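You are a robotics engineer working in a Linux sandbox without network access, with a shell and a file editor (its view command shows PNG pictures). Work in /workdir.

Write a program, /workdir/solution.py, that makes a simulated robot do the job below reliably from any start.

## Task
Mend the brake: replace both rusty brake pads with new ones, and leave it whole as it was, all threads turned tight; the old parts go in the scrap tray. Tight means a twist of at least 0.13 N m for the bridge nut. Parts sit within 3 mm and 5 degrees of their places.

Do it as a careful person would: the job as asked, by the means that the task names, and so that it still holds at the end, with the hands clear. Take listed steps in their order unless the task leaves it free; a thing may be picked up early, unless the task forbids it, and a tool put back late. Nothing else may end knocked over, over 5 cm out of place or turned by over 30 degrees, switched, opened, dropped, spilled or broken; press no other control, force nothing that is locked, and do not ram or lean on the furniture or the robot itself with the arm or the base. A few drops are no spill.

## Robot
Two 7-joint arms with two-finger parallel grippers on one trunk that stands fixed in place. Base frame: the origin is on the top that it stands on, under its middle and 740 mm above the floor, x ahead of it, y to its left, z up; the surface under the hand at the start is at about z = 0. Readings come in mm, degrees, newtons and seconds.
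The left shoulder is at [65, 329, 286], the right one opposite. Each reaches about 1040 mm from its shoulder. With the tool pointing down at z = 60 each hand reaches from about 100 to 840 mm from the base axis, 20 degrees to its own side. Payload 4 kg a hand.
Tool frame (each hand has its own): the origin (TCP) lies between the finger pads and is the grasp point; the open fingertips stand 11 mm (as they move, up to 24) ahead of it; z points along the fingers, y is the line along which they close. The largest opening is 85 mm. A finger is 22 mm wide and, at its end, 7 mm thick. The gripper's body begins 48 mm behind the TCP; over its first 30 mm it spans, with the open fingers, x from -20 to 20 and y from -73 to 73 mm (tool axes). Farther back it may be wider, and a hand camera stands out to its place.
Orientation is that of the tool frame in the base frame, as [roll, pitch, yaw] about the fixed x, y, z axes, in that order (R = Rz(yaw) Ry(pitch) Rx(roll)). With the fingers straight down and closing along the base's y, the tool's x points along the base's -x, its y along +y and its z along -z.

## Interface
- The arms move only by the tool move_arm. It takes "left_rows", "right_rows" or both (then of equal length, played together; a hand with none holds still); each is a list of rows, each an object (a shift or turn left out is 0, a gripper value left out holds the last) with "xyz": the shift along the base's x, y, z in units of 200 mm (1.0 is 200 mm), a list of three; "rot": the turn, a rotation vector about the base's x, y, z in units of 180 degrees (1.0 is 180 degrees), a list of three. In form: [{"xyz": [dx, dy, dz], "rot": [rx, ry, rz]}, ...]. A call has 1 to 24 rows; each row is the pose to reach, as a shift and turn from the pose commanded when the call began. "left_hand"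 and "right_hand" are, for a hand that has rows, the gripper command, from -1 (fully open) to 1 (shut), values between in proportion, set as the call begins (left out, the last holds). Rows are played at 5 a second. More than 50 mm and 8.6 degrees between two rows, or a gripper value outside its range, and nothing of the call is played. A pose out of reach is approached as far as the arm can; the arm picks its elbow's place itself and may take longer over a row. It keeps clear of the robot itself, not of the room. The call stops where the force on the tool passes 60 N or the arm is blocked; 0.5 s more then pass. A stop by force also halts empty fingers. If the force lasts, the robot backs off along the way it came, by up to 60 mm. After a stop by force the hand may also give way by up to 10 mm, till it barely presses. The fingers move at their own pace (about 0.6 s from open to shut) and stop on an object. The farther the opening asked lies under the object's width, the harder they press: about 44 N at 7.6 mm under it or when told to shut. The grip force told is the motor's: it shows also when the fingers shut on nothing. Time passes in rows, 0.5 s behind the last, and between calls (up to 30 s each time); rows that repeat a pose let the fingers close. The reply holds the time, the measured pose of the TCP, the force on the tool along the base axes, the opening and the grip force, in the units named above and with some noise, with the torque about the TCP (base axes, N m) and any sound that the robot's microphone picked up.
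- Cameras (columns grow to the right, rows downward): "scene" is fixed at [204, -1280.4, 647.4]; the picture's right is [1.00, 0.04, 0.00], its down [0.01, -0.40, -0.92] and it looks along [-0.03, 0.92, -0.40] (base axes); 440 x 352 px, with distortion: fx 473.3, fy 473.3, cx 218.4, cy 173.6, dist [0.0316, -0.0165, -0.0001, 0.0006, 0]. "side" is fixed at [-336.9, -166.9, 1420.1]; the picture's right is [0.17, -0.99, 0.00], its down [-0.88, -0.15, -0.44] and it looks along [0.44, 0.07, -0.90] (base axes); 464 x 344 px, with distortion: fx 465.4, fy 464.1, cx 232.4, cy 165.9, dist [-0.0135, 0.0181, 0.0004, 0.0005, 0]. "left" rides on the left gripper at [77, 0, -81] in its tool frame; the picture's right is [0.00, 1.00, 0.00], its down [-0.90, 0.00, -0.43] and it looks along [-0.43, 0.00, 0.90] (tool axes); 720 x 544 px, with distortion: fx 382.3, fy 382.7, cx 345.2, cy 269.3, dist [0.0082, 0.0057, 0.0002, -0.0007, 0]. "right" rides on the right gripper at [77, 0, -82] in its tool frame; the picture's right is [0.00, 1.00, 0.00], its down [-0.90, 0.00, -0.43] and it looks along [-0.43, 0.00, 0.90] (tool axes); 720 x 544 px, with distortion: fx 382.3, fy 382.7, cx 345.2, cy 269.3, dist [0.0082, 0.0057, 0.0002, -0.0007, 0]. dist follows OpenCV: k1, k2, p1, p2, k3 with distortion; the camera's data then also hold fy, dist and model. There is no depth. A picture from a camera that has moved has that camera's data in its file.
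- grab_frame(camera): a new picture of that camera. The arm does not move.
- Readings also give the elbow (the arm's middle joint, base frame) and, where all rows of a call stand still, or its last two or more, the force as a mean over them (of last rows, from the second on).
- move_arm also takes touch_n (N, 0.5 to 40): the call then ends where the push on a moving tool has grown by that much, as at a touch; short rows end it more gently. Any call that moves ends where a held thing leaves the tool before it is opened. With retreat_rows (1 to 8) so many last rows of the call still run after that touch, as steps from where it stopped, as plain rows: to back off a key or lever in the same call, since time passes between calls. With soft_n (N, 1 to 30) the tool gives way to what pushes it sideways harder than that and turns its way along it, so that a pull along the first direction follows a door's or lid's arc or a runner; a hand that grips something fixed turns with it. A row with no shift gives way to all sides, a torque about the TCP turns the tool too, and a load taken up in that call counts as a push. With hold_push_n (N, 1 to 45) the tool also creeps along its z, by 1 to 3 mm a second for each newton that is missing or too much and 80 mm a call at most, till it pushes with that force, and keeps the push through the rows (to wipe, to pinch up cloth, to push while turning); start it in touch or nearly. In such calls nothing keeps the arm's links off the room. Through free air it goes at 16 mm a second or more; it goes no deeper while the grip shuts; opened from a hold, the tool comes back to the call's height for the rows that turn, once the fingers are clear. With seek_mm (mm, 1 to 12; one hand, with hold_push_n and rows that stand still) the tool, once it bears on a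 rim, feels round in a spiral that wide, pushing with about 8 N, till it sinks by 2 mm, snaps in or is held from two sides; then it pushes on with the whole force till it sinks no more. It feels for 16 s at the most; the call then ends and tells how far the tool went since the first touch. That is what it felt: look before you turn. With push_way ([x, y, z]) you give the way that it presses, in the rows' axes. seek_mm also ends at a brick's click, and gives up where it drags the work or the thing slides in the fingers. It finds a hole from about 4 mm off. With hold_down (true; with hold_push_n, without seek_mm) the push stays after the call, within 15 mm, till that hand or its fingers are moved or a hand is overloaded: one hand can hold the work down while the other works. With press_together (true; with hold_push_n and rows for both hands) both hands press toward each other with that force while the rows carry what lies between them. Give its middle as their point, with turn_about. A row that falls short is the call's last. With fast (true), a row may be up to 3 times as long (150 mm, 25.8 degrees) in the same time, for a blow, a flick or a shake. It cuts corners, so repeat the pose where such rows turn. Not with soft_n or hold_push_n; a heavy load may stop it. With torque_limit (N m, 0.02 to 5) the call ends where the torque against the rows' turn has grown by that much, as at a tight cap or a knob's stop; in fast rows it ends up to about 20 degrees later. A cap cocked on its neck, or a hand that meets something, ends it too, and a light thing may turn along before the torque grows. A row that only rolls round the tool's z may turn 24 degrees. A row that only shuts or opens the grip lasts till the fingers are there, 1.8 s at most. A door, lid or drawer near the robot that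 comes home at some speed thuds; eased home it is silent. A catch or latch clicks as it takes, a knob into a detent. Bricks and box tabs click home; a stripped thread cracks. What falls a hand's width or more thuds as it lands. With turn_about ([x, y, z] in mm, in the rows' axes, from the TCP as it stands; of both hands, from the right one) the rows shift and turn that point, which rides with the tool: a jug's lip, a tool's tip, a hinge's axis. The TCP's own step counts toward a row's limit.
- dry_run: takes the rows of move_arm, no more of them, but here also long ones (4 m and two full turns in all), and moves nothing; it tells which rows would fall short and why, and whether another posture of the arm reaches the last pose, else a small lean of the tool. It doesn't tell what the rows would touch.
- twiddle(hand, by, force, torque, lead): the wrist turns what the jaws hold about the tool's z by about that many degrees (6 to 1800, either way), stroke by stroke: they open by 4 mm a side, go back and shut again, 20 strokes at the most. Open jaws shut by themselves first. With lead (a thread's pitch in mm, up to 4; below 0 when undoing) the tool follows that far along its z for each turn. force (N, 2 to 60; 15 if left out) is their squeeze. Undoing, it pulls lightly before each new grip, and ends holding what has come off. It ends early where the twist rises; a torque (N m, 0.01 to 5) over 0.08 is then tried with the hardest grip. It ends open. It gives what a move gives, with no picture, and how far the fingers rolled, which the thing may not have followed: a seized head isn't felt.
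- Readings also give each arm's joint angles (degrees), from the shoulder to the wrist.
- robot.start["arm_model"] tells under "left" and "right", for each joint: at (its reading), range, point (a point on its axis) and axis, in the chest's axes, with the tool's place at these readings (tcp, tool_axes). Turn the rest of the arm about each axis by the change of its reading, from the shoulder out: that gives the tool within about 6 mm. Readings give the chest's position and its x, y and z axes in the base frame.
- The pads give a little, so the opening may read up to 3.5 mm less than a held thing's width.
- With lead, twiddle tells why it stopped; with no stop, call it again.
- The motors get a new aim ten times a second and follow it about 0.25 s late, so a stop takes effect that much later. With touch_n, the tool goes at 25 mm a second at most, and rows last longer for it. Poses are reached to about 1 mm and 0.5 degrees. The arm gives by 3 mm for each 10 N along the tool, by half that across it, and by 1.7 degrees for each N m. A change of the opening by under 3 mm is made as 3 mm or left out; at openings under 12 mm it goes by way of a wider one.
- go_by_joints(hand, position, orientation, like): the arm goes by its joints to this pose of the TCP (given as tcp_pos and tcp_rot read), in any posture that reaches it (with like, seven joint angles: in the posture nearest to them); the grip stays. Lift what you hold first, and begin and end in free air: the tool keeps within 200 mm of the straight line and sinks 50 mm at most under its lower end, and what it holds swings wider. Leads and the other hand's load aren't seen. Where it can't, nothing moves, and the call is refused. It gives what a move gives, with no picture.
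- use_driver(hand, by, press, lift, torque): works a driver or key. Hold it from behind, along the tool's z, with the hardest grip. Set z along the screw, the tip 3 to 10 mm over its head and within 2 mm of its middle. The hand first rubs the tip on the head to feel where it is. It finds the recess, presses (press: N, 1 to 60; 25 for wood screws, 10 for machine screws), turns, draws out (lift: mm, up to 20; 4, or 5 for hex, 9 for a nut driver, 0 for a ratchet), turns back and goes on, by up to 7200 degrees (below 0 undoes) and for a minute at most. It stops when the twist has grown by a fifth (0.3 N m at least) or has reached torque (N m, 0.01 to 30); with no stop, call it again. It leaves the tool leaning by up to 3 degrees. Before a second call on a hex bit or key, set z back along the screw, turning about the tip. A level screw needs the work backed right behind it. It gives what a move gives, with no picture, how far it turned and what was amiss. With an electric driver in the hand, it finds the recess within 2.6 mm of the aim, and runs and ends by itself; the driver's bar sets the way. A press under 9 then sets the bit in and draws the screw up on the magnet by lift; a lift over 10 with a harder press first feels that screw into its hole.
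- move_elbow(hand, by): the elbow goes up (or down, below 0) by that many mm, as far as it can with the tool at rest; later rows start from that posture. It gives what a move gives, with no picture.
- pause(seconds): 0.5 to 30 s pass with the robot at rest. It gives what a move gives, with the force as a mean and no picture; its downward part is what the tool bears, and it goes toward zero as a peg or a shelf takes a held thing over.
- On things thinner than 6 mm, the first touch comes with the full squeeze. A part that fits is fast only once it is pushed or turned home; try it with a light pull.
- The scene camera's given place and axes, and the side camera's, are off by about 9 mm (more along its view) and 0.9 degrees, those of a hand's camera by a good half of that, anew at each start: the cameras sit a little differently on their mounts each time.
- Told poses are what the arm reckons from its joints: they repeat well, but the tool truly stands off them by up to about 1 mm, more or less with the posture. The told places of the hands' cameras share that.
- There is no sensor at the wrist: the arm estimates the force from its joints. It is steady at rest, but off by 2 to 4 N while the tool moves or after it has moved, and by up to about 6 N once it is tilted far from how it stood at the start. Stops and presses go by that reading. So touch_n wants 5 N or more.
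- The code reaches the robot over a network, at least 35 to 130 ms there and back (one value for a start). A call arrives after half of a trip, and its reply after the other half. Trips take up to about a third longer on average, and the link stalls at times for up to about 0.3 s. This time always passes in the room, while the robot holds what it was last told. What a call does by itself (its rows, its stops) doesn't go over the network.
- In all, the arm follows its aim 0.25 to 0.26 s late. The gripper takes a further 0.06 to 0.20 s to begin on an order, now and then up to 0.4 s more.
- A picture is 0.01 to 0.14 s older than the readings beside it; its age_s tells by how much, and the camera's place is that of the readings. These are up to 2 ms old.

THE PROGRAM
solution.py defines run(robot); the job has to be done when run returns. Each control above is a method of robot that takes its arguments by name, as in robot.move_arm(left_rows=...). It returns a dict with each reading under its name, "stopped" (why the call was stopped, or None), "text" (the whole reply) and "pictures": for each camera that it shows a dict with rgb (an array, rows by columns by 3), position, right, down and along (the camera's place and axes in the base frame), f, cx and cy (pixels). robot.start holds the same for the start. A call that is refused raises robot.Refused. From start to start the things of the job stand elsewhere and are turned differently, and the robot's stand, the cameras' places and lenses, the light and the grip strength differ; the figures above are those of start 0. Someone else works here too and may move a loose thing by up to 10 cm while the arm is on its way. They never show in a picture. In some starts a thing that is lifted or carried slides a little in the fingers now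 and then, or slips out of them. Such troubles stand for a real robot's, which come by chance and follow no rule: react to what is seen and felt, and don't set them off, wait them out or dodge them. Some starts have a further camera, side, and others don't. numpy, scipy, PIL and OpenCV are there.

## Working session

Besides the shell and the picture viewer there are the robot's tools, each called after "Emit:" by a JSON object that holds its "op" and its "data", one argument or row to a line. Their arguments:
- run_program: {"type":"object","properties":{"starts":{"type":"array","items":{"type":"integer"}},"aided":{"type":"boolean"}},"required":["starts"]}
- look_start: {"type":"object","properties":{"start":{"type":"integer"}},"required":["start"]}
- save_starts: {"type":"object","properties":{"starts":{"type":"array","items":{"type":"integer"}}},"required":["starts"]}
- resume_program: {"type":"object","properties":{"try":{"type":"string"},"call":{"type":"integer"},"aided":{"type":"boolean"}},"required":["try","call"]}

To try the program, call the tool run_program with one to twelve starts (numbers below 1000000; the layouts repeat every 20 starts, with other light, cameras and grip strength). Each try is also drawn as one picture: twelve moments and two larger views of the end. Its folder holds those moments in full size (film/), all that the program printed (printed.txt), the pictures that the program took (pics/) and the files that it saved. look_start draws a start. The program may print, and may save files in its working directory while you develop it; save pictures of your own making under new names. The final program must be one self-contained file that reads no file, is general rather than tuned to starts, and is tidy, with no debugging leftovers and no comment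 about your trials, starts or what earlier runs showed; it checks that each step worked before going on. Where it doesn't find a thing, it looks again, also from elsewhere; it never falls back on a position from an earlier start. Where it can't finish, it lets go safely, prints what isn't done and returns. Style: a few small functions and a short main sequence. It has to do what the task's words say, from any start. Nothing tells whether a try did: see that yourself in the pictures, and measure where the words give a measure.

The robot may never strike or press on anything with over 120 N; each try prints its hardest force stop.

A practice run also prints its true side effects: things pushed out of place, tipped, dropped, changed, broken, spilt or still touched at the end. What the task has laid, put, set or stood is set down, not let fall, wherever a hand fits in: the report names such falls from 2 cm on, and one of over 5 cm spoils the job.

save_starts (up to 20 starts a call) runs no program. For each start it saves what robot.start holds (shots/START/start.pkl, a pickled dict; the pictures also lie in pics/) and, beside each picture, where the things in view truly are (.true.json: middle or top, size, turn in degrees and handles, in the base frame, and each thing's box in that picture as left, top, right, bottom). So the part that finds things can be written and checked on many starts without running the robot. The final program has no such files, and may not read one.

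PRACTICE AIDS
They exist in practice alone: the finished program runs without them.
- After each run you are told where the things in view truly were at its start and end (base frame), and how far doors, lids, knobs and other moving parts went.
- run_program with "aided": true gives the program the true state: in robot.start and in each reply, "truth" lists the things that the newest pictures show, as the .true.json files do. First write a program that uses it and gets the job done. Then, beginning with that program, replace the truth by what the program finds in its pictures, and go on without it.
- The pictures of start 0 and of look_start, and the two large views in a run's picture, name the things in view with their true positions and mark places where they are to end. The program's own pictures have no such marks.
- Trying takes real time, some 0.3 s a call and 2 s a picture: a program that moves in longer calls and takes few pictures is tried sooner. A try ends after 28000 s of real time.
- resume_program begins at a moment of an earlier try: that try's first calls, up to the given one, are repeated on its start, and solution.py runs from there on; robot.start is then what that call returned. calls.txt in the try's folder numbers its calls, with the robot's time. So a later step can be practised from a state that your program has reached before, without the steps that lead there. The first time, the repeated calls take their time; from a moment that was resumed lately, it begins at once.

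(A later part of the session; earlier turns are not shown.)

View /workdir/v/a.png

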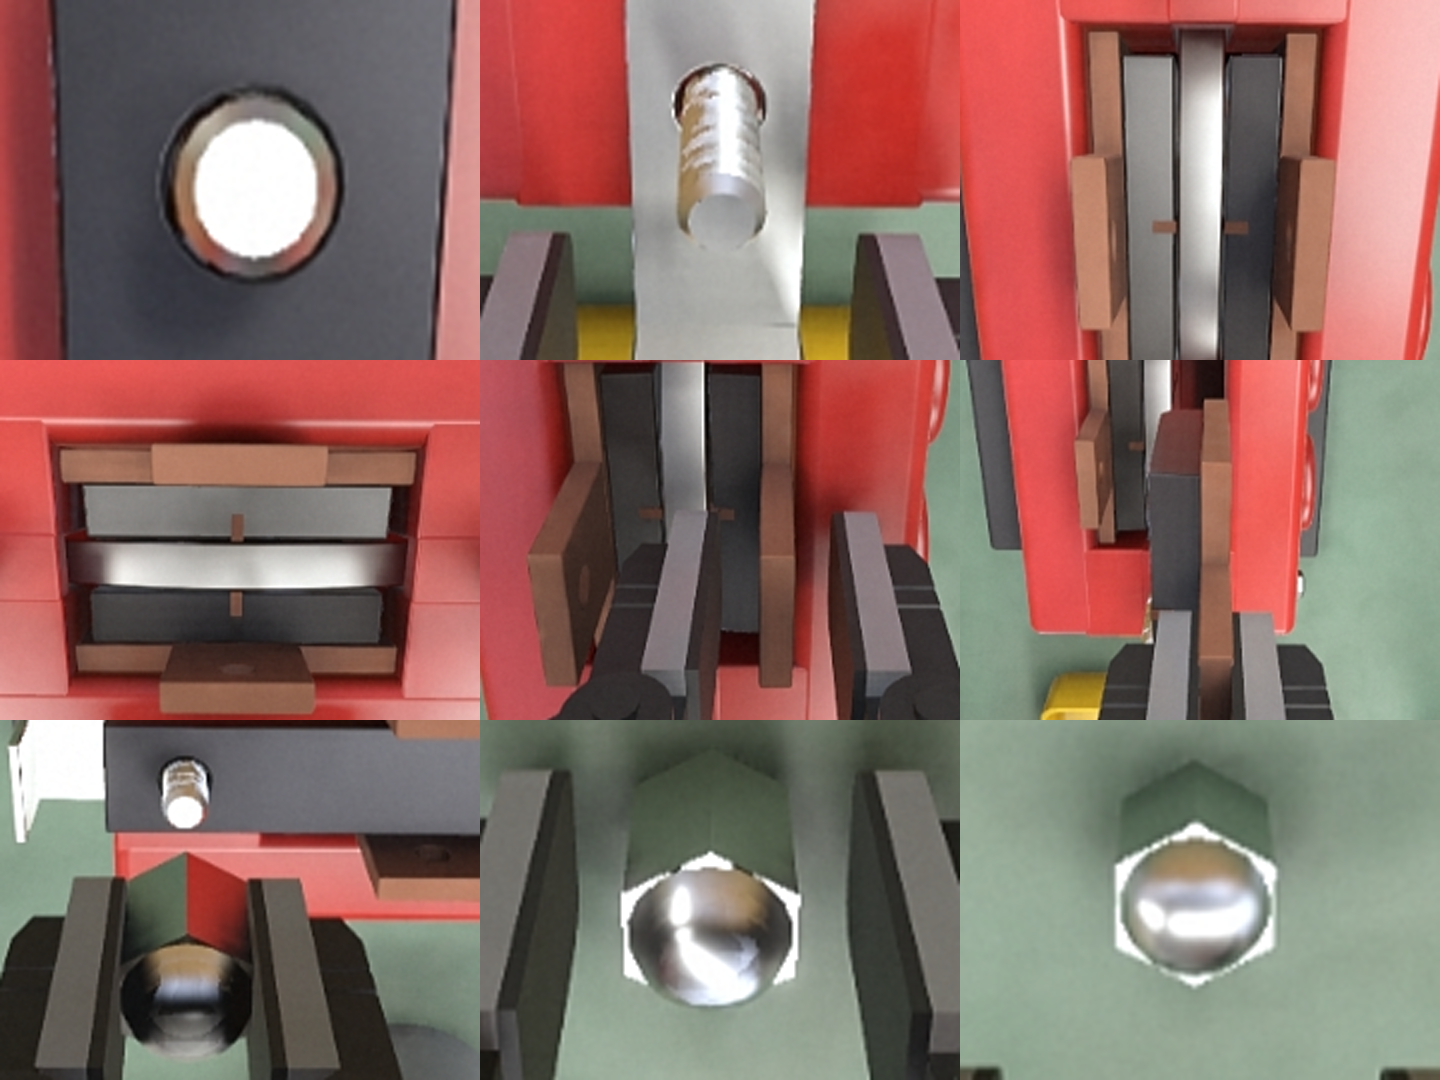

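```bash
cd /workdir; cat > aided.py <<'EOF'
import numpy as np, cv2, pickle, json, time
from scipy.spatial.transform import Rotation as Rot
np.set_printoptions(precision=1,suppress=True,linewidth=200)
LOG=[]
def wrap(a): return (a+180)%360-180
def rz(a): return Rot.from_euler('z',a,degrees=True).as_matrix()
def ry(a): return Rot.from_euler('y',a,degrees=True).as_matrix()
def frame(p,R=np.eye(3)):
    T=np.eye(4); T[:3,:3]=R; T[:3,3]=p; return T
def at(x,y,z,yaw=0): return frame((x,y,z),rz(yaw))
FLIP=np.diag([1.,-1,-1])
def tool(p,h,tilt=0): return frame(p,rz(h)@FLIP@ry(tilt))
def heading(T): return np.degrees(np.arctan2(T[0,1],-T[1,1]))
def yaw_of(T): return np.degrees(np.arctan2(T[1,0],T[0,0]))
def up(T,dz): return at(0,0,dz)@T
def inv(T): return np.linalg.inv(T)
class Arm:
    def __init__(s,robot,side,state):
        s.robot,s.side,s.st=robot,side,state
        s.sign=1 if side=='left' else -1
        s.base=np.array([60,330.*s.sign])
    def get(s,k): return np.array(s.st['r'][f'{s.side}_{k}'])
    @property
    def T(s): return frame(s.get('tcp_pos'),Rot.from_euler('xyz',s.get('tcp_rot'),degrees=True).as_matrix())
    def az(s,p): return np.degrees(np.arctan2(p[1]-s.base[1],p[0]-s.base[0]))
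    def twist(s,T): return wrap(heading(T)-s.az(T[:3,3]))
    def twist_now(s):
        q=-s.sign*s.get('joint angles')[6]
        return q+wrap(s.twist(s.T)-q)
    def play(s,rows,w=None,**kw):
        a={s.side+'_rows':[{'xyz':list(np.array(d,float)/200),'rot':list(np.array(r,float)/180)} for d,r in rows]}
        if w is not None: a[s.side+'_hand']=float(np.clip(1-2*w/85,-1,1))
        r=s.st['r']=s.robot.move_arm(**a,**kw)
        extra=[l for l in r['text'].split('\n') if not l.startswith(('left_','right_','t:','chest','left j','right j')) and 'as was asked' not in l]
        if extra: print('   !!',r['t'],extra)
        return r
    def rows_to(s,T0,T,turn):
        d=T[:3,3]-T0[:3,3]
        rest=Rot.from_matrix(rz(-turn)@T[:3,:3]@T0[:3,:3].T).as_rotvec()
        n=max(1,int(np.ceil(max(np.linalg.norm(d)/48,(np.hypot(turn,np.degrees(np.linalg.norm(rest))))/8.2))))
        return [frame(T0[:3,3]+d*k/n,rz(turn*k/n)@Rot.from_rotvec(rest*k/n).as_matrix()@T0[:3,:3]) for k in range(1,n+1)]
    def go(s,T,w=None,via=()):
        T0=s.T; tw=s.twist_now(); poses=[]
        for W in list(via)+[T]:
            far=np.linalg.norm(W[:3,3]-T0[:3,3])>1e9
            turn=wrap(heading(W)-heading(T0))
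            new=tw+turn-wrap(s.az(W[:3,3])-s.az(T0[:3,3]))
            if abs(new)>185 and abs(turn)>12:
                turn-=360*np.sign(new); new-=360*np.sign(new)
            poses+=s.rows_to(T0,W,turn); T0=W; tw=new
        while poses:
            T0=s.T; part,poses=poses[:22],poses[22:]
            r=s.play([(P[:3,3]-T0[:3,3],Rot.from_matrix(P[:3,:3]@T0[:3,:3].T).as_rotvec(degrees=True)) for P in part],w)
            if r['stopped']: break
        e=np.linalg.norm(s.T[:3,3]-T[:3,3])
        if e>2.5: print('   SHORT',s.side,e,T[:3,3],s.T[:3,3],s.get('joint angles'))
    def travel(s,T,w=None,z=270):
        T0=s.T; via=[]
        if np.linalg.norm(T0[:2,3]-T[:2,3])>15 or abs(wrap(heading(T0)-heading(T)))>15:
            if T0[2,3]<z-3: via.append(up(T0,z-T0[2,3]))
            if T[2,3]<z-3: via.append(up(T,z-T[2,3]))
        s.go(T,w,via)
    def shift(s,d,turn=0,w=None,step=45,hold=0,wait=0,astep=23.5,**kw):
        d=np.array(d,float); n=max(1,int(np.ceil(max(np.linalg.norm(d)/step,abs(turn)/astep))))
        rows=[((0,0,0),(0,0,0))]*wait+[(d*k/n,(0,0,turn*k/n)) for k in range(1,n+1)]
        return s.play(rows+rows[-1:]*hold,w,**kw)
    def grip(s,w): s.shift((0,0,0),w=w); return s.get('gripper_width')
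    def say(s,tag):
        print(f"{s.st['r']['t']:.0f} {s.side[0]} {tag}: p{s.get('tcp_pos')} r{s.get('tcp_rot')} F{s.get('force')} Tz {s.get('wrist_torque')[2]} w{s.get('gripper_width')} q{s.get('joint angles').round()}", 'STOP' if s.st['r']['stopped'] else '')
    def look(s,tag):
        r=s.robot.grab_frame(camera=s.side); s.st['truth']=r['truth']
        LOG.append(dict(tag=tag,side=s.side,T=s.T,w=float(s.get('gripper_width')),truth=r['truth'],t=s.st['r']['t'],cam={k:v for k,v in r['pictures'][s.side].items() if k!='rgb'}))
        pickle.dump(LOG,open('log.pkl','wb'))
        for t in r['truth']:
            if 'centre' in t: s.st['seen'].setdefault(t['name'],[])
        for n in s.st['seen']:
            L=[t for t in r['truth'] if t['name']==n]
            if L: s.st['seen'][n]=L
    def dry(s,T):
        T0=s.T
        turn=s.twist(T)-s.twist_now()+wrap(s.az(T[:3,3])-s.az(T0[:3,3]))
        d=T[:3,3]-T0[:3,3]; rot=[0,0,turn/180]
        rows=[{'xyz':[d[0]/200,d[1]/200,(270-T0[2,3])/200],'rot':rot},{'xyz':list(d/200),'rot':rot}]
        r=s.robot.dry_run(**{s.side+'_rows':rows}); print('   dry',s.side,T[:3,3],round(heading(T)),{k:v for k,v in r.items() if k not in('truth','pictures')})
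        return r
def true(st,name,near=None):
    L=st['seen'][name]
    t=min(L,key=lambda t:0 if near is None else np.linalg.norm(np.array(t['centre'])-near))
    if t['tilt']>3: print('   TILT',t)
    return at(t['centre'][0],t['centre'][1],t['foot_top_z'][0],t['yaw'])
def stand(st): return true(st,'brake stand')@at(0,-5,0)
def show(st,name): print('    ',name,[(t['centre'],t['yaw'],t['tilt']) for t in st['truth'] if t['name']==name])

def run(robot):
    st={'r':robot.start,'seen':{}}
    L,R=Arm(robot,'left',st),Arm(robot,'right',st)
    def rest(a):
        a.travel(tool((20,560*a.sign,450),90*a.sign-60*a.sign),z=430); a.say('rest')
    def calibrate(a):
        B=stand(st); y=yaw_of(B)
        hs=sorted([y+k*90 for k in range(4)],key=lambda h:abs(a.twist(tool(B[:3,3],h))))[:3]
        hs.sort(key=lambda h:a.twist(tool(B[:3,3],h))*np.sign(-a.twist_now()))
        for h,w in zip(hs,(85,50,27)):
            a.go(tool((0,0,270),h)+frame(B[:3,3]-rz(h)@[35,0,0],np.zeros((3,3)))-frame((0,0,0),np.zeros((3,3))),w); a.look('calib')
    def use(a):
        other=R if a is L else L
        if st.get('arm') is a: return
        rest(other); st['arm']=a
        if not hasattr(a,'ok'):
            a.travel(tool((260,60*a.sign,420),-50*a.sign,25),z=430); a.look('survey'); a.say('survey')
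            if a is L:
                a.go(tool((300,180,420),-30,25)); a.look('survey')
                a.go(tool((260,-150,420),-90,25)); a.look('survey')
            calibrate(a); a.ok=True
    def setdown(a,T,w,tag):
        a.travel(up(T,50)); a.look('over '+tag)
        a.go(up(T,8)); a.shift((0,0,-16),step=4,touch_n=5); a.say('down '+tag)
        a.grip(w); a.shift((0,0,70)); a.look('left '+tag)
    def pick(a,name,near,G,w,tag,lift=40):
        T=true(st,name,near)@G
        a.travel(up(T,130) if T[2,3]<100 else up(T,45),w); a.look('find '+tag)
        T2=true(st,name,near)@G
        if np.linalg.norm(T2[:3,3]-T[:3,3])>3: print('   MOVED',tag,T[:3,3],T2[:3,3]); a.travel(up(T2,130),z=150)
        T=T2
        if T[2,3]<100:
            a.go(up(T,40)); a.look('near '+tag); T2=true(st,name,T[:3,3])@G
            if np.linalg.norm(T2[:3,3]-T[:3,3])>3: print('   MOVED2',tag,T[:3,3],T2[:3,3]); a.go(up(T2,40))
            T=T2
        a.go(T); a.go(T); a.look('at '+tag); a.grip(0); a.say('got '+tag); show(st,name)
        if lift: a.shift((0,0,lift),step=5,touch_n=15); a.say('lifted'); a.look('held '+tag); show(st,name)
    def fit(a,name,place,G,w,tag,depth):
        T=stand(st)@place@G
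        a.travel(up(T,depth+12)); a.look('hover '+tag); show(st,name)
        P=true(st,name,a.T[:3,3]); slide=(inv(a.T)@P@G)
        print('    slide',slide[:3,3],Rot.from_matrix(slide[:3,:3]).as_rotvec(degrees=True))
        T=stand(st)@place@G
        if np.linalg.norm(slide[:3,3])>1.6: T=T@inv(slide)
        a.go(up(T,depth+3)); a.go(up(T,depth+3)); a.look('aim '+tag)
        a.shift((0,0,-depth-7),step=4,touch_n=6); a.say(f'in {tag} want {T[2,3]:.1f}')
        if a.T[2,3]>T[2,3]+2.5 and name!='bridge nut':
            a.look('stuck '+tag); a.shift((0,0,0),hold=2,hold_push_n=8,seek_mm=3); a.say('seek')
        if w:
            a.grip(w); a.shift((0,0,50)); a.look('done '+tag); show(st,name)
    use(L); a=L
    B=stand(st); y=yaw_of(B)
    nutG=lambda h: tool((0,0,28),h)
    spots={'n0':B@at(-50,150,0),'n1':B@at(-50,220,0),'bridge':B@at(-170,170,0),'clip':B@at(-170,240,0)}
    bridgeG=tool((-27,0,26),0); clipG=tool((-74,0,25.3),0)
    SW=270
    for k,u in enumerate((-47,47)):
        p=(stand(st)@at(u,0,180))[:3,3]
        h=min([30+60*i for i in range(6)],key=lambda h:abs(wrap(a.twist(tool(p,y+h))+SW/2)))
        pick(a,'bridge nut',p,nutG(h),26,'nut',lift=0)
        total=0
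        for i in range(12):
            a.shift((0,0,1.25*SW/360),SW,w=0,wait=4 if i else 0); total+=SW
            if total>=2100:
                a.shift((0,0,3),hold=2); a.say(f'pull {total}')
                if a.get('force')[2]>-4: break
                a.shift((0,0,-3))
            a.shift((0,0,0),-SW,w=26,wait=4)
            if i in(3,6): a.look('turning')
        a.shift((0,0,25),step=5,touch_n=8); a.look('held nut'); show(st,'bridge nut')
        S=spots[f'n{k}'][:3,3]
        setdown(a,tool(S+[0,0,28],a.az(S)+60),28,'nut')
    pick(a,'black caliper bridge',None,bridgeG,34,'bridge'); setdown(a,spots['bridge']@bridgeG,34,'bridge')
    pick(a,'pad retainer clip',None,clipG,34,'clip'); setdown(a,spots['clip']@clipG,34,'clip')
    padG=lambda h: tool((0,-4.5,71),h)
    slot={-1:at(0,-12,111,0),1:at(0,12,111,180)}
    tray=true(st,'scrap tray')
    def rad(a,T): return np.linalg.norm(T[:2,3]-a.base)
    for side in (-1,1):
        opts=[(a,tray@at(x,yy,4)) for a in (R,L) for x in (40,0,-40) for yy in (side*25,)]
        a,S=next((a,S) for a,S in opts if 240<rad(a,S)<715)
        use(a); P=stand(st)@slot[side]
        h=min((0,180),key=lambda h:abs(a.twist(P@padG(h))))
        pick(a,'rusty brake pad',P[:3,3]+[0,0,34],padG(h),18,'old',lift=55)
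        hh=min((0,180),key=lambda k:abs(a.twist(S@at(0,0,0,k)@padG(h))))
        a.travel(up(S@at(0,0,0,hh)@padG(h),190)); a.look('tray'); 
        S=true(st,'scrap tray')@inv(tray)@S
        setdown(a,S@at(0,0,0,hh)@padG(h),20,'old')
    for side in (-1,1):
        pads=[t for t in st['seen']['new brake pad'] if t['centre'][2]<60]
        if not pads: a.travel(tool((260,-150,420),90*-a.sign,25)); a.look('survey'); pads=[t for t in st['seen']['new brake pad'] if t['centre'][2]<60]
        c=np.array(pads[0]['centre']); P=true(st,'new brake pad',c)
        a=R if rad(R,P)>235 else L
        keep=st['seen']['new brake pad']; use(a); st['seen']['new brake pad']=keep
        h=min((0,180),key=lambda h:max(abs(a.twist(P@padG(h))),abs(a.twist(stand(st)@slot[side]@padG(h)))))
        a.travel(up(P@padG(h),200)); a.dry(P@padG(h))
        pick(a,'new brake pad',c,padG(h),18,'new')
        keep=st['seen']['new brake pad']
        fit(a,'new brake pad',slot[side],padG(h),18,'new',43)
        st['seen']['new brake pad']=keep
    use(L); a=L
    def refind(name,S):
        a.travel(up(S@tool((0,0,0),0),250)); a.look('search '+name)
    refind('clip',spots['clip'])
    pick(a,'pad retainer clip',None,clipG,34,'clip'); fit(a,'pad retainer clip',at(0,0,154),clipG,34,'clip',26)
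    refind('bridge',spots['bridge'])
    pick(a,'black caliper bridge',None,bridgeG,34,'bridge'); fit(a,'black caliper bridge',at(0,0,156),bridgeG,34,'bridge',24)
    for k,u in enumerate((-47,47)):
        refind('nut',spots[f'n{k}'])
        c=min([t['centre'] for t in st['seen']['bridge nut'] if t['centre'][2]<60],key=lambda c:np.linalg.norm(c-spots[f'n{k}'][:3,3])); P=true(st,'bridge nut',c)
        h=min([30+60*i for i in range(6)],key=lambda h:abs(wrap(a.twist(P@nutG(h))-60)))
        pick(a,'bridge nut',c,nutG(h),28,'nut')
        p=(stand(st)@at(u,0,0))[:3,3]
        fit(a,'bridge nut',at(u,0,175.5,a.az(p)+SW/2-h-yaw_of(stand(st))),nutG(h),None,'nut',4.5)
        a.shift((0,0,-1)); total=0
        for i in range(12):
            h0=heading(a.T)
            if i: a.grip(0)
            r=a.shift((0,0,-1.25*SW/360),-SW,**({'torque_limit':0.3} if total>1500 else {})); did=(h0-heading(a.T))%360; total+=did
            a.say(f'turn {total:.0f}'); 
            if r['stopped']: break
            if i==1:
                a.shift((0,0,3),hold=2); a.say('pull'); a.shift((0,0,-3))
            a.shift((0,0,0),SW,w=26,wait=4)
            if i in(1,5): a.look('turning'); show(st,'bridge nut')
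        a.shift((0,0,0),hold=3); a.say('hold')
        for i in range(3): a.shift((0,0,0),-1.5,hold=2); a.say('more')
        a.grip(26); a.say('open'); a.shift((0,0,45)); a.look('done nut'); show(st,'bridge nut')
    a.travel(up(stand(st)@tool((-30,0,0),0),300),85); a.look('final')
EOF
cp aided.py solution.py
```

```text
(no output)
```

Emit:
{"op": "run_program", "data": {
  "starts": [4,6],
  "aided": true
}}

```text
start 4: the program ran to its end; ended at 693 s after 367 calls; force stops 0; side effects: none; picture: runs/008_start4/film.png
truly, at the start (base frame, mm): new brake pad middle [381.0, -343.0, 42.0], turned -69.0 degrees; new brake pad middle [433.0, -323.0, 42.0], turned -69.0 degrees; pad retainer clip middle [318.0, -106.0, 164.0], turned -45.0 degrees; black caliper bridge middle [318.0, -106.0, 162.0], turned -45.0 degrees; bridge nut middle [285.0, -73.0, 180.0], turned -45.0 degrees; bridge nut middle [351.0, -139.0, 180.0], turned -45.0 degrees; rusty brake pad middle [310.0, -114.0, 145.0], turned -45.0 degrees; rusty brake pad middle [326.0, -98.0, 145.0], turned 135.0 degrees; scrap top [134.0, 92.0, 4.0], turned -45.0 degrees; brake stand middle [322.0, -102.0, 90.0], turned -45.0 degrees; slotted pad block middle [407.0, -333.0, 11.0], turned -69.0 degrees
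truly, at the end (base frame, mm): new brake pad middle [309.0, -113.0, 145.0], turned -45.0 degrees; new brake pad middle [325.0, -96.0, 145.0], turned 135.0 degrees; pad retainer clip middle [317.0, -105.0, 164.0], turned -45.0 degrees; black caliper bridge middle [317.0, -105.0, 162.0], turned -45.0 degrees; bridge nut middle [284.0, -72.0, 180.0], turned -146.0 degrees; bridge nut middle [350.0, -139.0, 180.0], turned -147.0 degrees; rusty brake pad middle [145.0, 47.0, 38.0], turned 135.0 degrees; rusty brake pad middle [181.0, 82.0, 38.0], turned -45.0 degrees; scrap top [134.0, 92.0, 4.0], turned -45.0 degrees; brake stand middle [321.0, -102.0, 90.0], turned -45.0 degrees; scrap tray middle [134.0, 92.0, 18.0], turned -45.0 degrees; slotted pad block middle [407.0, -333.0, 11.0], turned -69.0 degrees; brake leaflet middle [674.0, -66.0, 133.0], turned -41.0 degrees
 ]
588 l in nut want 203.5: p[ 350.7 -138.8  203.2] r[179.8  -0.1  76.5] F[ 0.6  0.5 -0.2] Tz 0.07 w16.8 q[ 93.  59.  84.  74. -58.  93. -96.] STOP
593 l turn 270: p[ 350.9 -138.5  202.2] r[-179.9    0.2  166.3] F[1.1 3.  1.6] Tz 0.17 w16.8 q[ 29.  54. -68.  71.  50.  84. 103.] 
605 l turn 540: p[ 350.9 -138.4  199.9] r[-179.9   -0.1  166.5] F[ 2.8  2.4 -0.9] Tz 0.02 w19.6 q[ 28.  56. -72.  71.  52.  86. 101.] 
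606 l pull: p[ 350.9 -138.4  199.9] r[-179.9   -0.1  166.5] F[ 2.3  0.9 -8.9] Tz -0.01 w19.6 q[ 28.  56. -72.  71.  52.  86. 101.] 
     bridge nut [([284.0, -72.0, 180.0], -146.0, 0), ([351.0, -139.0, 186.0], 47.0, 0)]
618 l turn 811: p[ 350.9 -138.4  199. ] r[180.    0.2 166.3] F[1.4 2.3 0.6] Tz 0.06 w16.8 q[ 29.  55. -69.  72.  50.  84. 102.] 
630 l turn 1081: p[ 351.  -138.5  197.9] r[-179.9    0.   166.6] F[1.3 1.4 0.9] Tz 0.06 w19.6 q[ 28.  57. -74.  72.  54.  87. 100.] 
641 l turn 1351: p[ 350.9 -138.5  196.9] r[-179.9    0.1  166.5] F[2.3 1.6 0.3] Tz 0.07 w16.8 q[ 29.  55. -69.  72.  50.  84. 102.] 
652 l turn 1621: p[ 350.9 -138.5  196. ] r[180.    0.1 166.5] F[0.9 1.1 1.1] Tz 0.03 w19.6 q[ 29.  53. -66.  72.  48.  82. 103.] 
     bridge nut [([284.0, -72.0, 180.0], -146.0, 0), ([351.0, -139.0, 182.0], 47.0, 0)]
664 l turn 1891: p[ 351.  -138.5  194.8] r[180.    0.2 166.6] F[ 2.5  2.7 -0.9] Tz 0.2 w16.8 q[ 29.  53. -66.  72.  48.  82. 103.] 
674 l turn 2161: p[ 350.7 -138.5  194.5] r[-180.    -0.3  166.7] F[ 1.2 -0.5 -0.6] Tz 0.08 w19.6 q[ 29.  54. -68.  72.  49.  84. 102.] 
   !! 682.3 ['stopped in row 2 (left hand): the torque grew by the amount asked; the commanded pose is now the measured one']
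682 l turn 2173: p[ 350.7 -139.   194.3] r[179.9  -0.1  64.9] F[2.2 0.  0.3] Tz -0.26 w17.2 q[ 87.  47.  59.  75. -40.  79. -95.] STOP
684 l hold: p[ 350.7 -139.1  194.3] r[179.9  -0.2  65.3] F[ 0.5 -0.8  1.5] Tz -0.1 w17.2 q[ 87.  48.  59.  75. -40.  79. -95.] 
685 l more: p[ 350.7 -139.   194.3] r[179.9  -0.2  64.4] F[0.3 0.4 0.1] Tz 0.2 w17.2 q[ 87.  47.  59.  75. -40.  79. -94.] 
686 l more: p[ 350.8 -138.9  194.3] r[180.   -0.2  63.3] F[1.  0.6 0.2] Tz 0.31 w16.8 q[ 87.  47.  59.  74. -40.  79. -93.] 
687 l more: p[ 350.8 -138.9  194.3] r[-179.9   -0.2   61.9] F[0.6 0.  0.9] Tz 0.34 w17.2 q[ 87.  47.  58.  74. -39.  79. -92.] 
688 l open: p[ 350.8 -138.9  194.2] r[-179.9   -0.3   61.3] F[0.5 0.9 0. ] Tz 0.05 w26.0 q[ 87.  47.  58.  74. -39.  79. -92.] 
     bridge nut [([284.0, -72.0, 180.0], -146.0, 0), ([350.0, -139.0, 180.0], -147.0, 0)]

start 6: the program crashed; ended at 317 s after 159 calls; force stops 0; side effects: none; picture: runs/008_start6/film.png
truly, at the start (base frame, mm): new brake pad middle [49.0, -226.0, 42.0], turned -84.0 degrees; new brake pad middle [105.0, -220.0, 42.0], turned -84.0 degrees; pad retainer clip middle [200.0, -50.0, 164.0], turned -90.0 degrees; black caliper bridge middle [200.0, -50.0, 162.0], turned -90.0 degrees; bridge nut middle [200.0, -3.0, 180.0], turned -90.0 degrees; bridge nut middle [200.0, -97.0, 180.0], turned -90.0 degrees; rusty brake pad middle [188.0, -50.0, 145.0], turned -90.0 degrees; rusty brake pad middle [212.0, -50.0, 145.0], turned 90.0 degrees; scrap top [210.0, 220.0, 4.0], turned -90.0 degrees; brake stand middle [205.0, -50.0, 90.0], turned -90.0 degrees; brake leaflet middle [414.0, -434.0, 133.0], turned -96.0 degrees
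truly, at the end (base frame, mm): new brake pad middle [49.0, -226.0, 42.0], turned -84.0 degrees; new brake pad middle [105.0, -220.0, 42.0], turned -84.0 degrees; pad retainer clip middle [440.0, 118.0, 10.0], turned -90.0 degrees; black caliper bridge middle [440.0, 118.0, 8.0], turned -89.0 degrees; bridge nut middle [350.0, -1.0, 12.0], turned -155.0 degrees; bridge nut middle [421.0, 0.0, 12.0], turned -162.0 degrees; rusty brake pad middle [185.0, 179.0, 38.0], turned -90.0 degrees; rusty brake pad middle [234.0, 180.0, 38.0], turned 90.0 degrees; scrap top [210.0, 220.0, 4.0], turned -90.0 degrees; scrap tray middle [210.0, 220.0, 18.0], turned -90.0 degrees
 0.04 w85.1 q[-33. -31. -42. 103. -37.  82.  41.] 
272 r got old: p[183.  -49.6 181.1] r[179.5  -0.1  90.4] F[ 0.9 -0.3 -0.1] Tz -0.04 w4.8 q[ -57.  -27. -100.  121.  -32.   58.   65.] 
     rusty brake pad [([188.0, -50.0, 145.0], -90.0, 0), ([212.0, -50.0, 145.0], 90.0, 0)]
275 r lifted: p[182.9 -49.8 236.3] r[179.6  -0.1  90.5] F[-0.1 -0.5 -2.3] Tz -0.06 w4.8 q[-49. -23. -92. 114. -25.  67.  58.] 
     rusty brake pad [([188.0, -50.0, 200.0], -89.0, 1), ([211.0, -50.0, 145.0], 90.0, 0)]
280 r down old: p[180.2 180.1  81.2] r[180.    0.1  90.1] F[-1.   0.4  0.3] Tz 0.05 w4.8 q[ -79.  -51. -131.   87.  -42.   62.   48.] STOP
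289 r got old: p[215.8 -50.7 182.4] r[180.    0.   90.1] F[-0.6  0.3  0.6] Tz 0.15 w4.8 q[ -73.  -21. -116.  118.  -23.   54.   59.] 
     rusty brake pad [([185.0, 179.0, 38.0], -90.0, 0), ([211.0, -50.0, 145.0], 90.0, 0)]
292 r lifted: p[216.  -50.3 237.9] r[180.    0.   90.1] F[-1.1 -0.5 -1.5] Tz -0.07 w4.8 q[ -67.  -15. -112.  112.  -16.   63.   51.] 
     rusty brake pad [([185.0, 179.0, 38.0], -90.0, 0), ([211.0, -51.0, 200.0], 90.0, 0)]
297 r down old: p[238.8 180.3  75.6] r[-179.9    0.1   90.2] F[-1.1  1.   1. ] Tz 0.03 w4.8 q[ -86.  -54. -130.   83.  -43.   64.   54.] STOP
308 r rest: p[  20.3 -560.   450.8] r[-179.8    0.3  -30. ] F[-0.2  0.9 -0.3] Tz -0.04 w20.0 q[-165.   39. -132.   88.   31.  117.   11.] 
   !! 316.5 ["left hand out of reach, approached as far as the arm can: row 11 (row 11: the arm would meet the robot's body; short by 6.0 mm and 2.0 degrees)"]
Traceback (most recent call last):
  File "solution.py", line 189, in run
    a.travel(up(P@padG(h),200)); a.dry(P@padG(h))
    ~~~~~~~~^^^^^^^^^^^^^^^^^^^
  File "solution.py", line 62, in travel
    s.go(T,w,via)
    ~~~~^^^^^^^^^
  File "solution.py", line 53, in go
    r=s.play([(P[:3,3]-T0[:3,3],Rot.from_matrix(P[:3,:3]@T0[:3,:3].T).as_rotvec(degrees=True)) for P in part],w)
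  File "solution.py", line 33, in play
    r=s.st['r']=s.robot.move_arm(**a,**kw)
                ~~~~~~~~~~~~~~~~^^^^^^^^^^
Refused: row 1 steps farther than a row can; nothing moved
```

```bash
cd /workdir; ls -l --time-style=full-iso runs | tail -3; ls -l --time-style=full-iso runs/*/printed.txt runs/*/solution.py | tail -4
```

```text
drwxr-xr-x 4 agent agent 4096 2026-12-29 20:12:13.820241532 +0000 007_start0
drwxr-xr-x 4 agent agent 4096 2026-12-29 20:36:18.560302469 +0000 008_start4
drwxr-xr-x 4 agent agent 4096 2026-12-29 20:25:35.860275361 +0000 008_start6
-rw-r--r-- 1 agent agent 13629 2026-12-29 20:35:44.328301025 +0000 runs/008_start4/printed.txt
-rw-r--r-- 1 agent agent 12576 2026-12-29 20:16:03.332954381 +0000 runs/008_start4/solution.py
-rw-r--r-- 1 agent agent  5254 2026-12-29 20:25:14.528274461 +0000 runs/008_start6/printed.txt
-rw-r--r-- 1 agent agent 12576 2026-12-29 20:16:04.179538177 +0000 runs/008_start6/solution.py
```

```bash
cd /workdir; cut -c1-190 runs/008_start6/printed.txt | grep -v "pull" | head -42; echo; cut -c1-420 runs/008_start4/printed.txt | sed -n '18,90p' | sed 's/ q\[.*\]//'; ls runs/008_start4
```

```text
6 r rest: p[  20.  -559.4  449.5] r[179.8   0.1 -30. ] F[-0.2  0.8 -0.8] Tz 0.07 w85.1 q[-32. -19.  42.  91.  14. 103.  46.] 
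11 l survey: p[260.   59.9 420.2] r[-179.8  -25.   -50. ] F[ 0.9  1.5 -1.2] Tz 0.02 w85.1 q[ 20. -16. -23. 103. -10.  68.   8.] 
33 l got nut: p[200.6  -3.  197. ] r[-179.7    0.   179.9] F[-1.2  2.9 -3.1] Tz 0.02 w16.6 q[ 31.  21. -46. 110.  18.  56.  94.] 
     bridge nut [([200.0, -3.0, 180.0], -90.0, 0), ([200.0, -97.0, 180.0], -90.0, 0)]
     bridge nut [([201.0, -2.0, 216.0], -90.0, 0), ([200.0, -97.0, 180.0], -90.0, 0)]
117 l down nut: p[349.8  -0.7  27.8] r[179.9   0.1  11.5] F[ 0.5  1.4 -1.5] Tz 0.05 w18.9 q[ 78.  48.  46. 109. -50.  45. -16.] STOP
129 l got nut: p[199.1 -97.2 196.5] r[179.7   0.1 179.7] F[-2.7  2.8 -0.9] Tz 0.03 w16.6 q[ 83.  26.  16.  96.  -8.  60. 116.] 
     bridge nut [([350.0, -1.0, 12.0], -155.0, 0), ([200.0, -97.0, 180.0], -90.0, 0)]
     bridge nut [([350.0, -1.0, 12.0], -155.0, 0), ([200.0, -97.0, 216.0], -90.0, 0)]
216 l down nut: p[420.6  -0.   27.7] r[-179.7   -0.1   17.5] F[ 1.5  2.1 -1.3] Tz -0.01 w19.6 q[ 68.  51.  42.  98. -43.  48. -24.] STOP
225 l got bridge: p[199.7 -23.  181.9] r[179.9  -0.1 -90.1] F[2.7 0.3 0.2] Tz 0.1 w21.8 q[ 89.  19.  27. 111. -11.  53.  33.] 
     black caliper bridge [([200.0, -50.0, 162.0], -90.0, 0)]
   !! 226.5 ['stopped in row 6 (left hand): the held thing left the tool; the commanded pose is now the measured one']
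226 l lifted: p[199.7 -23.1 210.3] r[-180.    -0.2  -90.1] F[ 1.7  0.7 -3.9] Tz -0.08 w0.0 q[ 89.  16.  27. 108.  -9.  58.  32.] STOP
     black caliper bridge [([199.0, -50.0, 162.0], -90.0, 0)]
232 l down bridge: p[370.3 145.9  24.1] r[179.9  -0.1 -90.1] F[-0.1  2.6  0.1] Tz 0.03 w0.0 q[ 46.  37.  22. 124. -32.  25.  91.] STOP
240 l got clip: p[199.4  24.2 178.4] r[179.6  -0.2 -89.9] F[ 2.3  2.7 -2.4] Tz 0.01 w20.0 q[ 84.  14.  24. 118.  -8.  49.  34.] 
     pad retainer clip [([200.0, -50.0, 164.0], -90.0, 0)]
242 l lifted: p[199.3  24.2 219.2] r[179.6  -0.1 -89.9] F[ 0.3  0.9 -5.6] Tz -0.05 w20.0 q[ 85.  10.  24. 114.  -5.  57.  31.] 
     pad retainer clip [([200.0, -50.0, 205.0], -90.0, 0)]
248 l down clip: p[439.9 192.8  24.5] r[-179.9   -0.2  -89.9] F[ 2.4 -0.1 -1.3] Tz 0.01 w20.0 q[ 38.  40.  27. 116. -34.  32. 103.] STOP
256 l rest: p[ 21.3 559.9 449.9] r[179.8   0.5  29.7] F[ 0.3  0.4 -1.7] Tz 0.04 w34.0 q[  3. -34.  46.  90.  26. 113.  19.] 
259 r survey: p[259.6 -60.3 420.2] r[180.  -25.1  50. ] F[1.  0.6 1.2] Tz 0.04 w85.1 q[-33. -31. -42. 103. -37.  82.  41.] 
272 r got old: p[183.  -49.6 181.1] r[179.5  -0.1  90.4] F[ 0.9 -0.3 -0.1] Tz -0.04 w4.8 q[ -57.  -27. -100.  121.  -32.   58.   65.] 
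     rusty brake pad [([188.0, -50.0, 145.0], -90.0, 0), ([212.0, -50.0, 145.0], 90.0, 0)]
275 r lifted: p[182.9 -49.8 236.3] r[179.6  -0.1  90.5] F[-0.1 -0.5 -2.3] Tz -0.06 w4.8 q[-49. -23. -92. 114. -25.  67.  58.] 
     rusty brake pad [([188.0, -50.0, 200.0], -89.0, 1), ([211.0, -50.0, 145.0], 90.0, 0)]
280 r down old: p[180.2 180.1  81.2] r[180.    0.1  90.1] F[-1.   0.4  0.3] Tz 0.05 w4.8 q[ -79.  -51. -131.   87.  -42.   62.   48.] STOP
289 r got old: p[215.8 -50.7 182.4] r[180.    0.   90.1] F[-0.6  0.3  0.6] Tz 0.15 w4.8 q[ -73.  -21. -116.  118.  -23.   54.   59.] 
     rusty brake pad [([185.0, 179.0, 38.0], -90.0, 0), ([211.0, -50.0, 145.0], 90.0, 0)]
292 r lifted: p[216.  -50.3 237.9] r[180.    0.   90.1] F[-1.1 -0.5 -1.5] Tz -0.07 w4.8 q[ -67.  -15. -112.  112.  -16.   63.   51.] 
     rusty brake pad [([185.0, 179.0, 38.0], -90.0, 0), ([211.0, -51.0, 200.0], 90.0, 0)]
297 r down old: p[238.8 180.3  75.6] r[-179.9    0.1   90.2] F[-1.1  1.   1. ] Tz 0.03 w4.8 q[ -86.  -54. -130.   83.  -43.   64.   54.] STOP
308 r rest: p[  20.3 -560.   450.8] r[-179.8    0.3  -30. ] F[-0.2  0.9 -0.3] Tz -0.04 w20.0 q[-165.   39. -132.   88.   31.  117.   11.] 
   !! 316.5 ["left hand out of reach, approached as far as the arm can: row 11 (row 11: the arm would meet the robot's body; short by 6.0 mm and 2.0 degrees)"]
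Traceback (most recent call last):
  File "solution.py", line 189, in run
    a.travel(up(P@padG(h),200)); a.dry(P@padG(h))

     black caliper bridge [([318.0, -106.0, 202.0], -45.0, 0)]
269 l down bridge: p[300.  153.2  26.2] r[180.   -0.1 -44.7] F[-1.   0.6  1.4] Tz 0.01 w22.0 STOP
277 l got clip: p[266.4 -53.7 179.9] r[-179.9    0.2  -44.9] F[-0.1  1.1  1.1] Tz -0.08 w20.0 
     pad retainer clip [([318.0, -106.0, 164.0], -45.0, 0)]
279 l lifted: p[265.9 -54.  219.3] r[-179.9    0.2  -44.9] F[0.7 0.1 0.3] Tz -0.03 w20.0 
     pad retainer clip [([317.0, -107.0, 203.0], -45.0, 0)]
285 l down clip: p[316.3 236.   25.8] r[-179.7    0.1  -44.9] F[1.6 0.9 0.2] Tz 0.04 w20.0 STOP
292 l rest: p[ 20.8 560.5 448.8] r[179.9   0.1  29.9] F[ 0.3 -0.1  1.5] Tz 0.02 w34.0 
295 r survey: p[260.1 -59.8 419.6] r[179.8 -24.7  50.2] F[ 1.5 -0.4 -1.4] Tz 0.23 w85.2 
313 r got old: p[ 305.8 -116.7  182. ] r[-180.    -0.4  -44.7] F[ 0.8 -1.5  0.2] Tz 0.19 w4.8 
     rusty brake pad [([309.0, -114.0, 145.0], -45.0, 0), ([326.0, -98.0, 145.0], 135.0, 0)]
316 r lifted: p[ 306.  -116.1  237.6] r[-180.    -0.4  -44.6] F[ 1.1 -0.1 -4.2] Tz -0.2 w4.8 
     rusty brake pad [([310.0, -114.0, 200.0], -45.0, 0), ([326.0, -98.0, 145.0], 135.0, 0)]
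326 r down old: p[148.1  49.7  75.3] r[179.7   0.  135.1] F[ 1.  -0.4 -0.4] Tz 0.22 w4.8 STOP
337 r got old: p[329.5 -94.5 182.8] r[-179.8    0.1  -44.6] F[ 2.1 -0.4 -1.5] Tz -0.08 w4.8 
     rusty brake pad [([145.0, 47.0, 38.0], 135.0, 0), ([326.0, -98.0, 145.0], 135.0, 0)]
340 r lifted: p[329.4 -94.4 238.2] r[-179.7    0.1  -44.6] F[ 2.1  1.1 -4.1] Tz -0.09 w4.8 
     rusty brake pad [([145.0, 47.0, 38.0], 135.0, 0), ([326.0, -97.0, 200.0], 135.0, 0)]
350 r down old: p[177.1  78.6  75.9] r[180.    0.2 135. ] F[ 2.   0.4 -0.6] Tz 0.15 w4.8 STOP
   dry right [ 376.8 -344.6   79. ] -69 {'stopped': None, 'text': 'every row is in reach', 'every row is in reach': ''}
366 r got new: p[ 376.7 -343.6   78.5] r[-180.    -0.1  -69.1] F[ 2.2 -0.2 -1.2] Tz 0.04 w4.8 
     new brake pad [([381.0, -343.0, 42.0], -69.0, 0), ([433.0, -323.0, 42.0], -69.0, 0)]
368 r lifted: p[ 377.7 -343.8  118.9] r[-180.     0.   -69.1] F[ 1.  -0.6 -2.8] Tz -0.1 w4.8 
     new brake pad [([382.0, -343.0, 82.0], -69.0, 0), ([433.0, -323.0, 42.0], -69.0, 0)]
     new brake pad [([309.0, -114.0, 200.0], -45.0, 0), ([433.0, -323.0, 42.0], -69.0, 0)]
    slide [ 0.3 -0.2  0. ] [-0.1  0.   0. ]
376 r in new want 182.0: p[ 305.8 -116.5  181.3] r[-180.     0.   -45.1] F[ 2.3  0.3 -1. ] Tz 0.06 w4.8 STOP
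     new brake pad [([310.0, -114.0, 145.0], -45.0, 0), ([433.0, -323.0, 42.0], -69.0, 0)]
   dry right [ 428.8 -324.6   79. ] -69 {'stopped': None, 'text': 'every row is in reach', 'every row is in reach': ''}
386 r got new: p[ 428.6 -323.8   79.2] r[179.9   0.  -68.9] F[ 1.8  0.  -0.6] Tz 0.03 w4.8 
     new brake pad [([310.0, -114.0, 145.0], -45.0, 0), ([433.0, -323.0, 42.0], -69.0, 0)]
388 r lifted: p[ 429.4 -323.7  119.4] r[179.9   0.  -68.8] F[ 1.2  0.1 -3.1] Tz -0.19 w4.8 
     new brake pad [([310.0, -114.0, 145.0], -45.0, 0), ([434.0, -323.0, 82.0], -69.0, 0)]
     new brake pad [([310.0, -114.0, 145.0], -45.0, 0), ([325.0, -96.0, 199.0], 135.0, 0)]
    slide [1.4 0.1 0.3] [ 0.4 -0.1 -0.3]
401 r in new want 182.0: p[329.4 -94.2 182.3] r[-179.9    0.   135.2] F[ 2.2 -0.9 -1.6] Tz 0.14 w4.8 STOP
     new brake pad [([310.0, -114.0, 145.0], -45.0, 0), ([326.0, -97.0, 145.0], 135.0, 0)]
410 r rest: p[  21.1 -560.9  450.3] r[180.   0. -30.] F[ 1.2 -0.2 -1.7] Tz 0.07 w18.0 
420 l got clip: p[316.8 235.4  24.7] r[179.9  -0.2 -45.1] F[0.9 0.3 2.1] Tz 0.12 w20.0 
     pad retainer clip [([368.0, 183.0, 10.0], -45.0, 0)]
422 l lifted: p[316.8 235.6  65. ] r[-180.    -0.1  -45.1] F[ 0.6 -0.1 -0.3] Tz 0.03 w20.0 
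     pad retainer clip [([368.0, 184.0, 50.0], -45.0, 0)]
     pad retainer clip [([315.0, -105.0, 202.0], -45.0, 0)]
    slide [-1.3  0.6 -0.5] [ 0.1 -0.1 -0.1]
430 l in clip want 179.3: p[265.4 -54.  177.6] r[180.    0.1 -45.1] F[0.  1.1 4.7] Tz 0.15 w20.0 
     pad retainer clip [([317.0, -106.0, 164.0], -45.0, 0)]
441 l got bridge: p[300.1 152.8  25.3] r[-179.7   -0.2  -44.1] F[ 0.3 -0.7 -0.7] Tz 0.14 w22.0 
     black caliper bridge [([319.0, 134.0, 6.0], -44.0, 0)]
443 l lifted: p[299.9 152.2  65.9] r[-179.7   -0.1  -44. ] F[-0.9 -0.6 -1.4] Tz 0.06 w22.0 
     black caliper bridge [([319.0, 134.0, 47.0], -44.0, 0)]
     black caliper bridge [([317.0, -105.0, 199.0], -45.0, 0)]
    slide [-0.8  0.2  0.2] [ 0.  -0.   0.1]
450 l in bridge want 182.0: p[299.1 -86.8 181.4] r[-179.9    0.   -44.9] F[ 0.9 -1.4  3.8] Tz 0.05 w22.0 
     black caliper bridge [([318.0, -105.0, 162.0], -45.0, 0)]
463 l got nut: p[388.9  35.5  27.6] r[179.8   0.1  18.2] F[0.1 1.2 0.3] Tz 0.11 w16.8 
     bridge nut [([389.0, 35.0, 12.0], 168.0, 0), ([439.0, 86.0, 12.0], 178.0, 0)]
465 l lifted: p[389.5  35.3  68.2] r[179.7   0.1  18.2] F[ 0.5 -0.9 -0.4] Tz 0.07 w16.8 
     bridge nut [([389.0, 35.0, 52.0], 168.0, 0), ([439.0, 86.0, 12.0], 178.0, 0)]
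     bridge nut [([284.0, -72.0, 204.0], -136.0, 1), ([439.0, 86.0, 12.0], 178.0, 0)]
    slide [ 0.5 -0.4 -0.2] [-0.3  0.3 -0.1]
472 l in nut want 203.5: p[284.2 -72.7 203.1] r[179.9  -0.2  74.3] F[0.6 0.  1.7] Tz 0.03 w16.8 STOP
477 l turn 270: p[284.5 -72.3 202.1] r[-179.9    0.2  164. ] F[-0.2  0.8  3.1] Tz 0.06 w16.8 
487 l turn 540: p[284.  -72.5 199.9] r[-180.     0.1  163.8] F[-2.   2.   1.1] Tz 0.06 w19.6 
489 l pull: p[284.  -72.5 199.9] r[-180.    0.  164.] F[-0.1  0.7 -7.5] Tz 0.05 w19.6 
     bridge nut [([284.0, -73.0, 186.0], 44.0, 0), ([439.0, 86.0, 12.0], 178.0, 0)]
500 l turn 810: p[284.1 -72.1 199.5] r[-179.7   -0.1  164. ] F[-1.2  1.9  0.1] Tz -0.01 w16.8 
510 l turn 1081: p[284.9 -72.5 198.6] r[-179.9    0.   164.1] F[0.9 1.7 1. ] Tz 0.07 w19.6 
520 l turn 1351: p[284.7 -72.4 197.6] r[-179.8    0.2  163.7] F[0.8 0.4 0.4] Tz 0.06 w16.8 
531 l turn 1622: p[285.  -72.4 197.1] r[-179.9    0.   163.7] F[1.8 1.6 1.7] Tz 0.07 w19.6 
     bridge nut [([284.0, -72.0, 182.0], 44.0, 0), ([439.0, 86.0, 12.0], 178.0, 0)]
542 l turn 1892: p[284.6 -72.2 196.1] r[-179.8    0.2  163.8] F[-1.9  1.3 -0.4] Tz 0.03 w16.8 
552 l turn 2163: p[284.6 -72.  194.7] r[-179.9    0.3  164.2] F[-3.8  1.9  0.2] Tz 0.32 w19.6 
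   !! 559.3 ['stopped in row 2 (left hand): the torque grew by the amount asked; the commanded pose is now the measured one']
calls.txt
film
film.png
log.pkl
pics
printed.txt
solution.py
```

```bash
cd /workdir; cut -c1-420 runs/008_start4/printed.txt | sed -n '91,97p' | sed 's/ q\[.*\]//'; cat > probe2.py <<'EOF'
def run(robot):
    st={'r':robot.start,'seen':{}}
    L,R=Arm(robot,'left',st),Arm(robot,'right',st); a=L
    R.travel(tool((20,-560,450),-30),z=430)
    a.travel(tool((260,60,420),-50,25),z=430); a.look('survey')
    B=stand(st); y=yaw_of(B); p=(B@at(-47,0,196))[:3,3]
    h=min([y+30+60*i for i in range(6)],key=lambda h:abs(wrap(a.twist(tool(p,h))+20)))
    T=tool(p,h); a.travel(up(T,40),26); a.look('a'); a.go(T); a.go(T); a.look('b'); a.grip(0); a.say('grip')
    def tq(tag):
        n=[t for t in st['r']['truth'] if t['name']=='bridge nut']; n=min(n,key=lambda t:np.linalg.norm(np.array(t['centre'])-p)); s=[t for t in st['r']['truth'] if t['name']=='brake stand'][0]
        print(tag,round(wrap(heading(a.T)-h),1),a.get('wrist_torque')[2],a.get('gripper_width'),n['yaw'],s['yaw'],s['centre'][:2],[l for l in st['r']['text'].split('\n') if not l.startswith(('left','right','t:','chest'))])
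    for i in range(4): a.shift((0,0,0),1.5,hold=1); tq('undo')
    a.shift((0,0,0),30); tq('undo')
    a.shift((0,0,0),-10); tq('do')
    a.shift((0,0,0),-60,astep=3,torque_limit=0.25); tq('limit')
    for i in range(8): a.shift((0,0,0),-2,hold=1); tq('do')
    a.grip(26); tq('open')
    a.grip(0); tq('shut')
    for i in range(4): a.shift((0,0,0),1.5,hold=1); tq('undo')
    a.shift((0,0,0),30); tq('undo')
    st['r']=robot.twiddle(hand='left',by=120,torque=0.25,lead=1.25); tq('twiddle')
    a.grip(0); tq('shut')
    for i in range(4): a.shift((0,0,0),1.5,hold=1); tq('undo')
    a.grip(26); a.look('c')
EOF
sed '/^def run(robot)/,$d' aided.py > lib1.py; cat lib1.py probe2.py > solution.py
```

```text
559 l turn 2171: p[284.8 -71.9 194.7] r[-179.7    0.    65.8] F[ 0.1  0.5 -0.3] Tz -0.32 w17.2 STOP
561 l hold: p[284.8 -72.  194.7] r[-179.8    0.    66.2] F[-0.4  0.6  0.9] Tz -0.1 w17.2 
562 l more: p[284.8 -71.9 194.7] r[-179.8   -0.1   65.5] F[ 0.3 -0.2  0. ] Tz 0.09 w16.8 
563 l more: p[284.8 -71.9 194.7] r[-179.7   -0.1   64.3] F[-0.5 -0.5  1.2] Tz 0.31 w17.2 
564 l more: p[284.9 -71.9 194.7] r[-179.7   -0.1   62.7] F[-0.4 -0.2  1.4] Tz 0.52 w17.2 
565 l open: p[284.8 -71.9 194.6] r[-179.7   -0.1   62.1] F[ 0.4 -0.2 -0.1] Tz 0.08 w26.0 
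     bridge nut [([284.0, -72.0, 180.0], -146.0, 0), ([439.0, 86.0, 12.0], 178.0, 0)]
```

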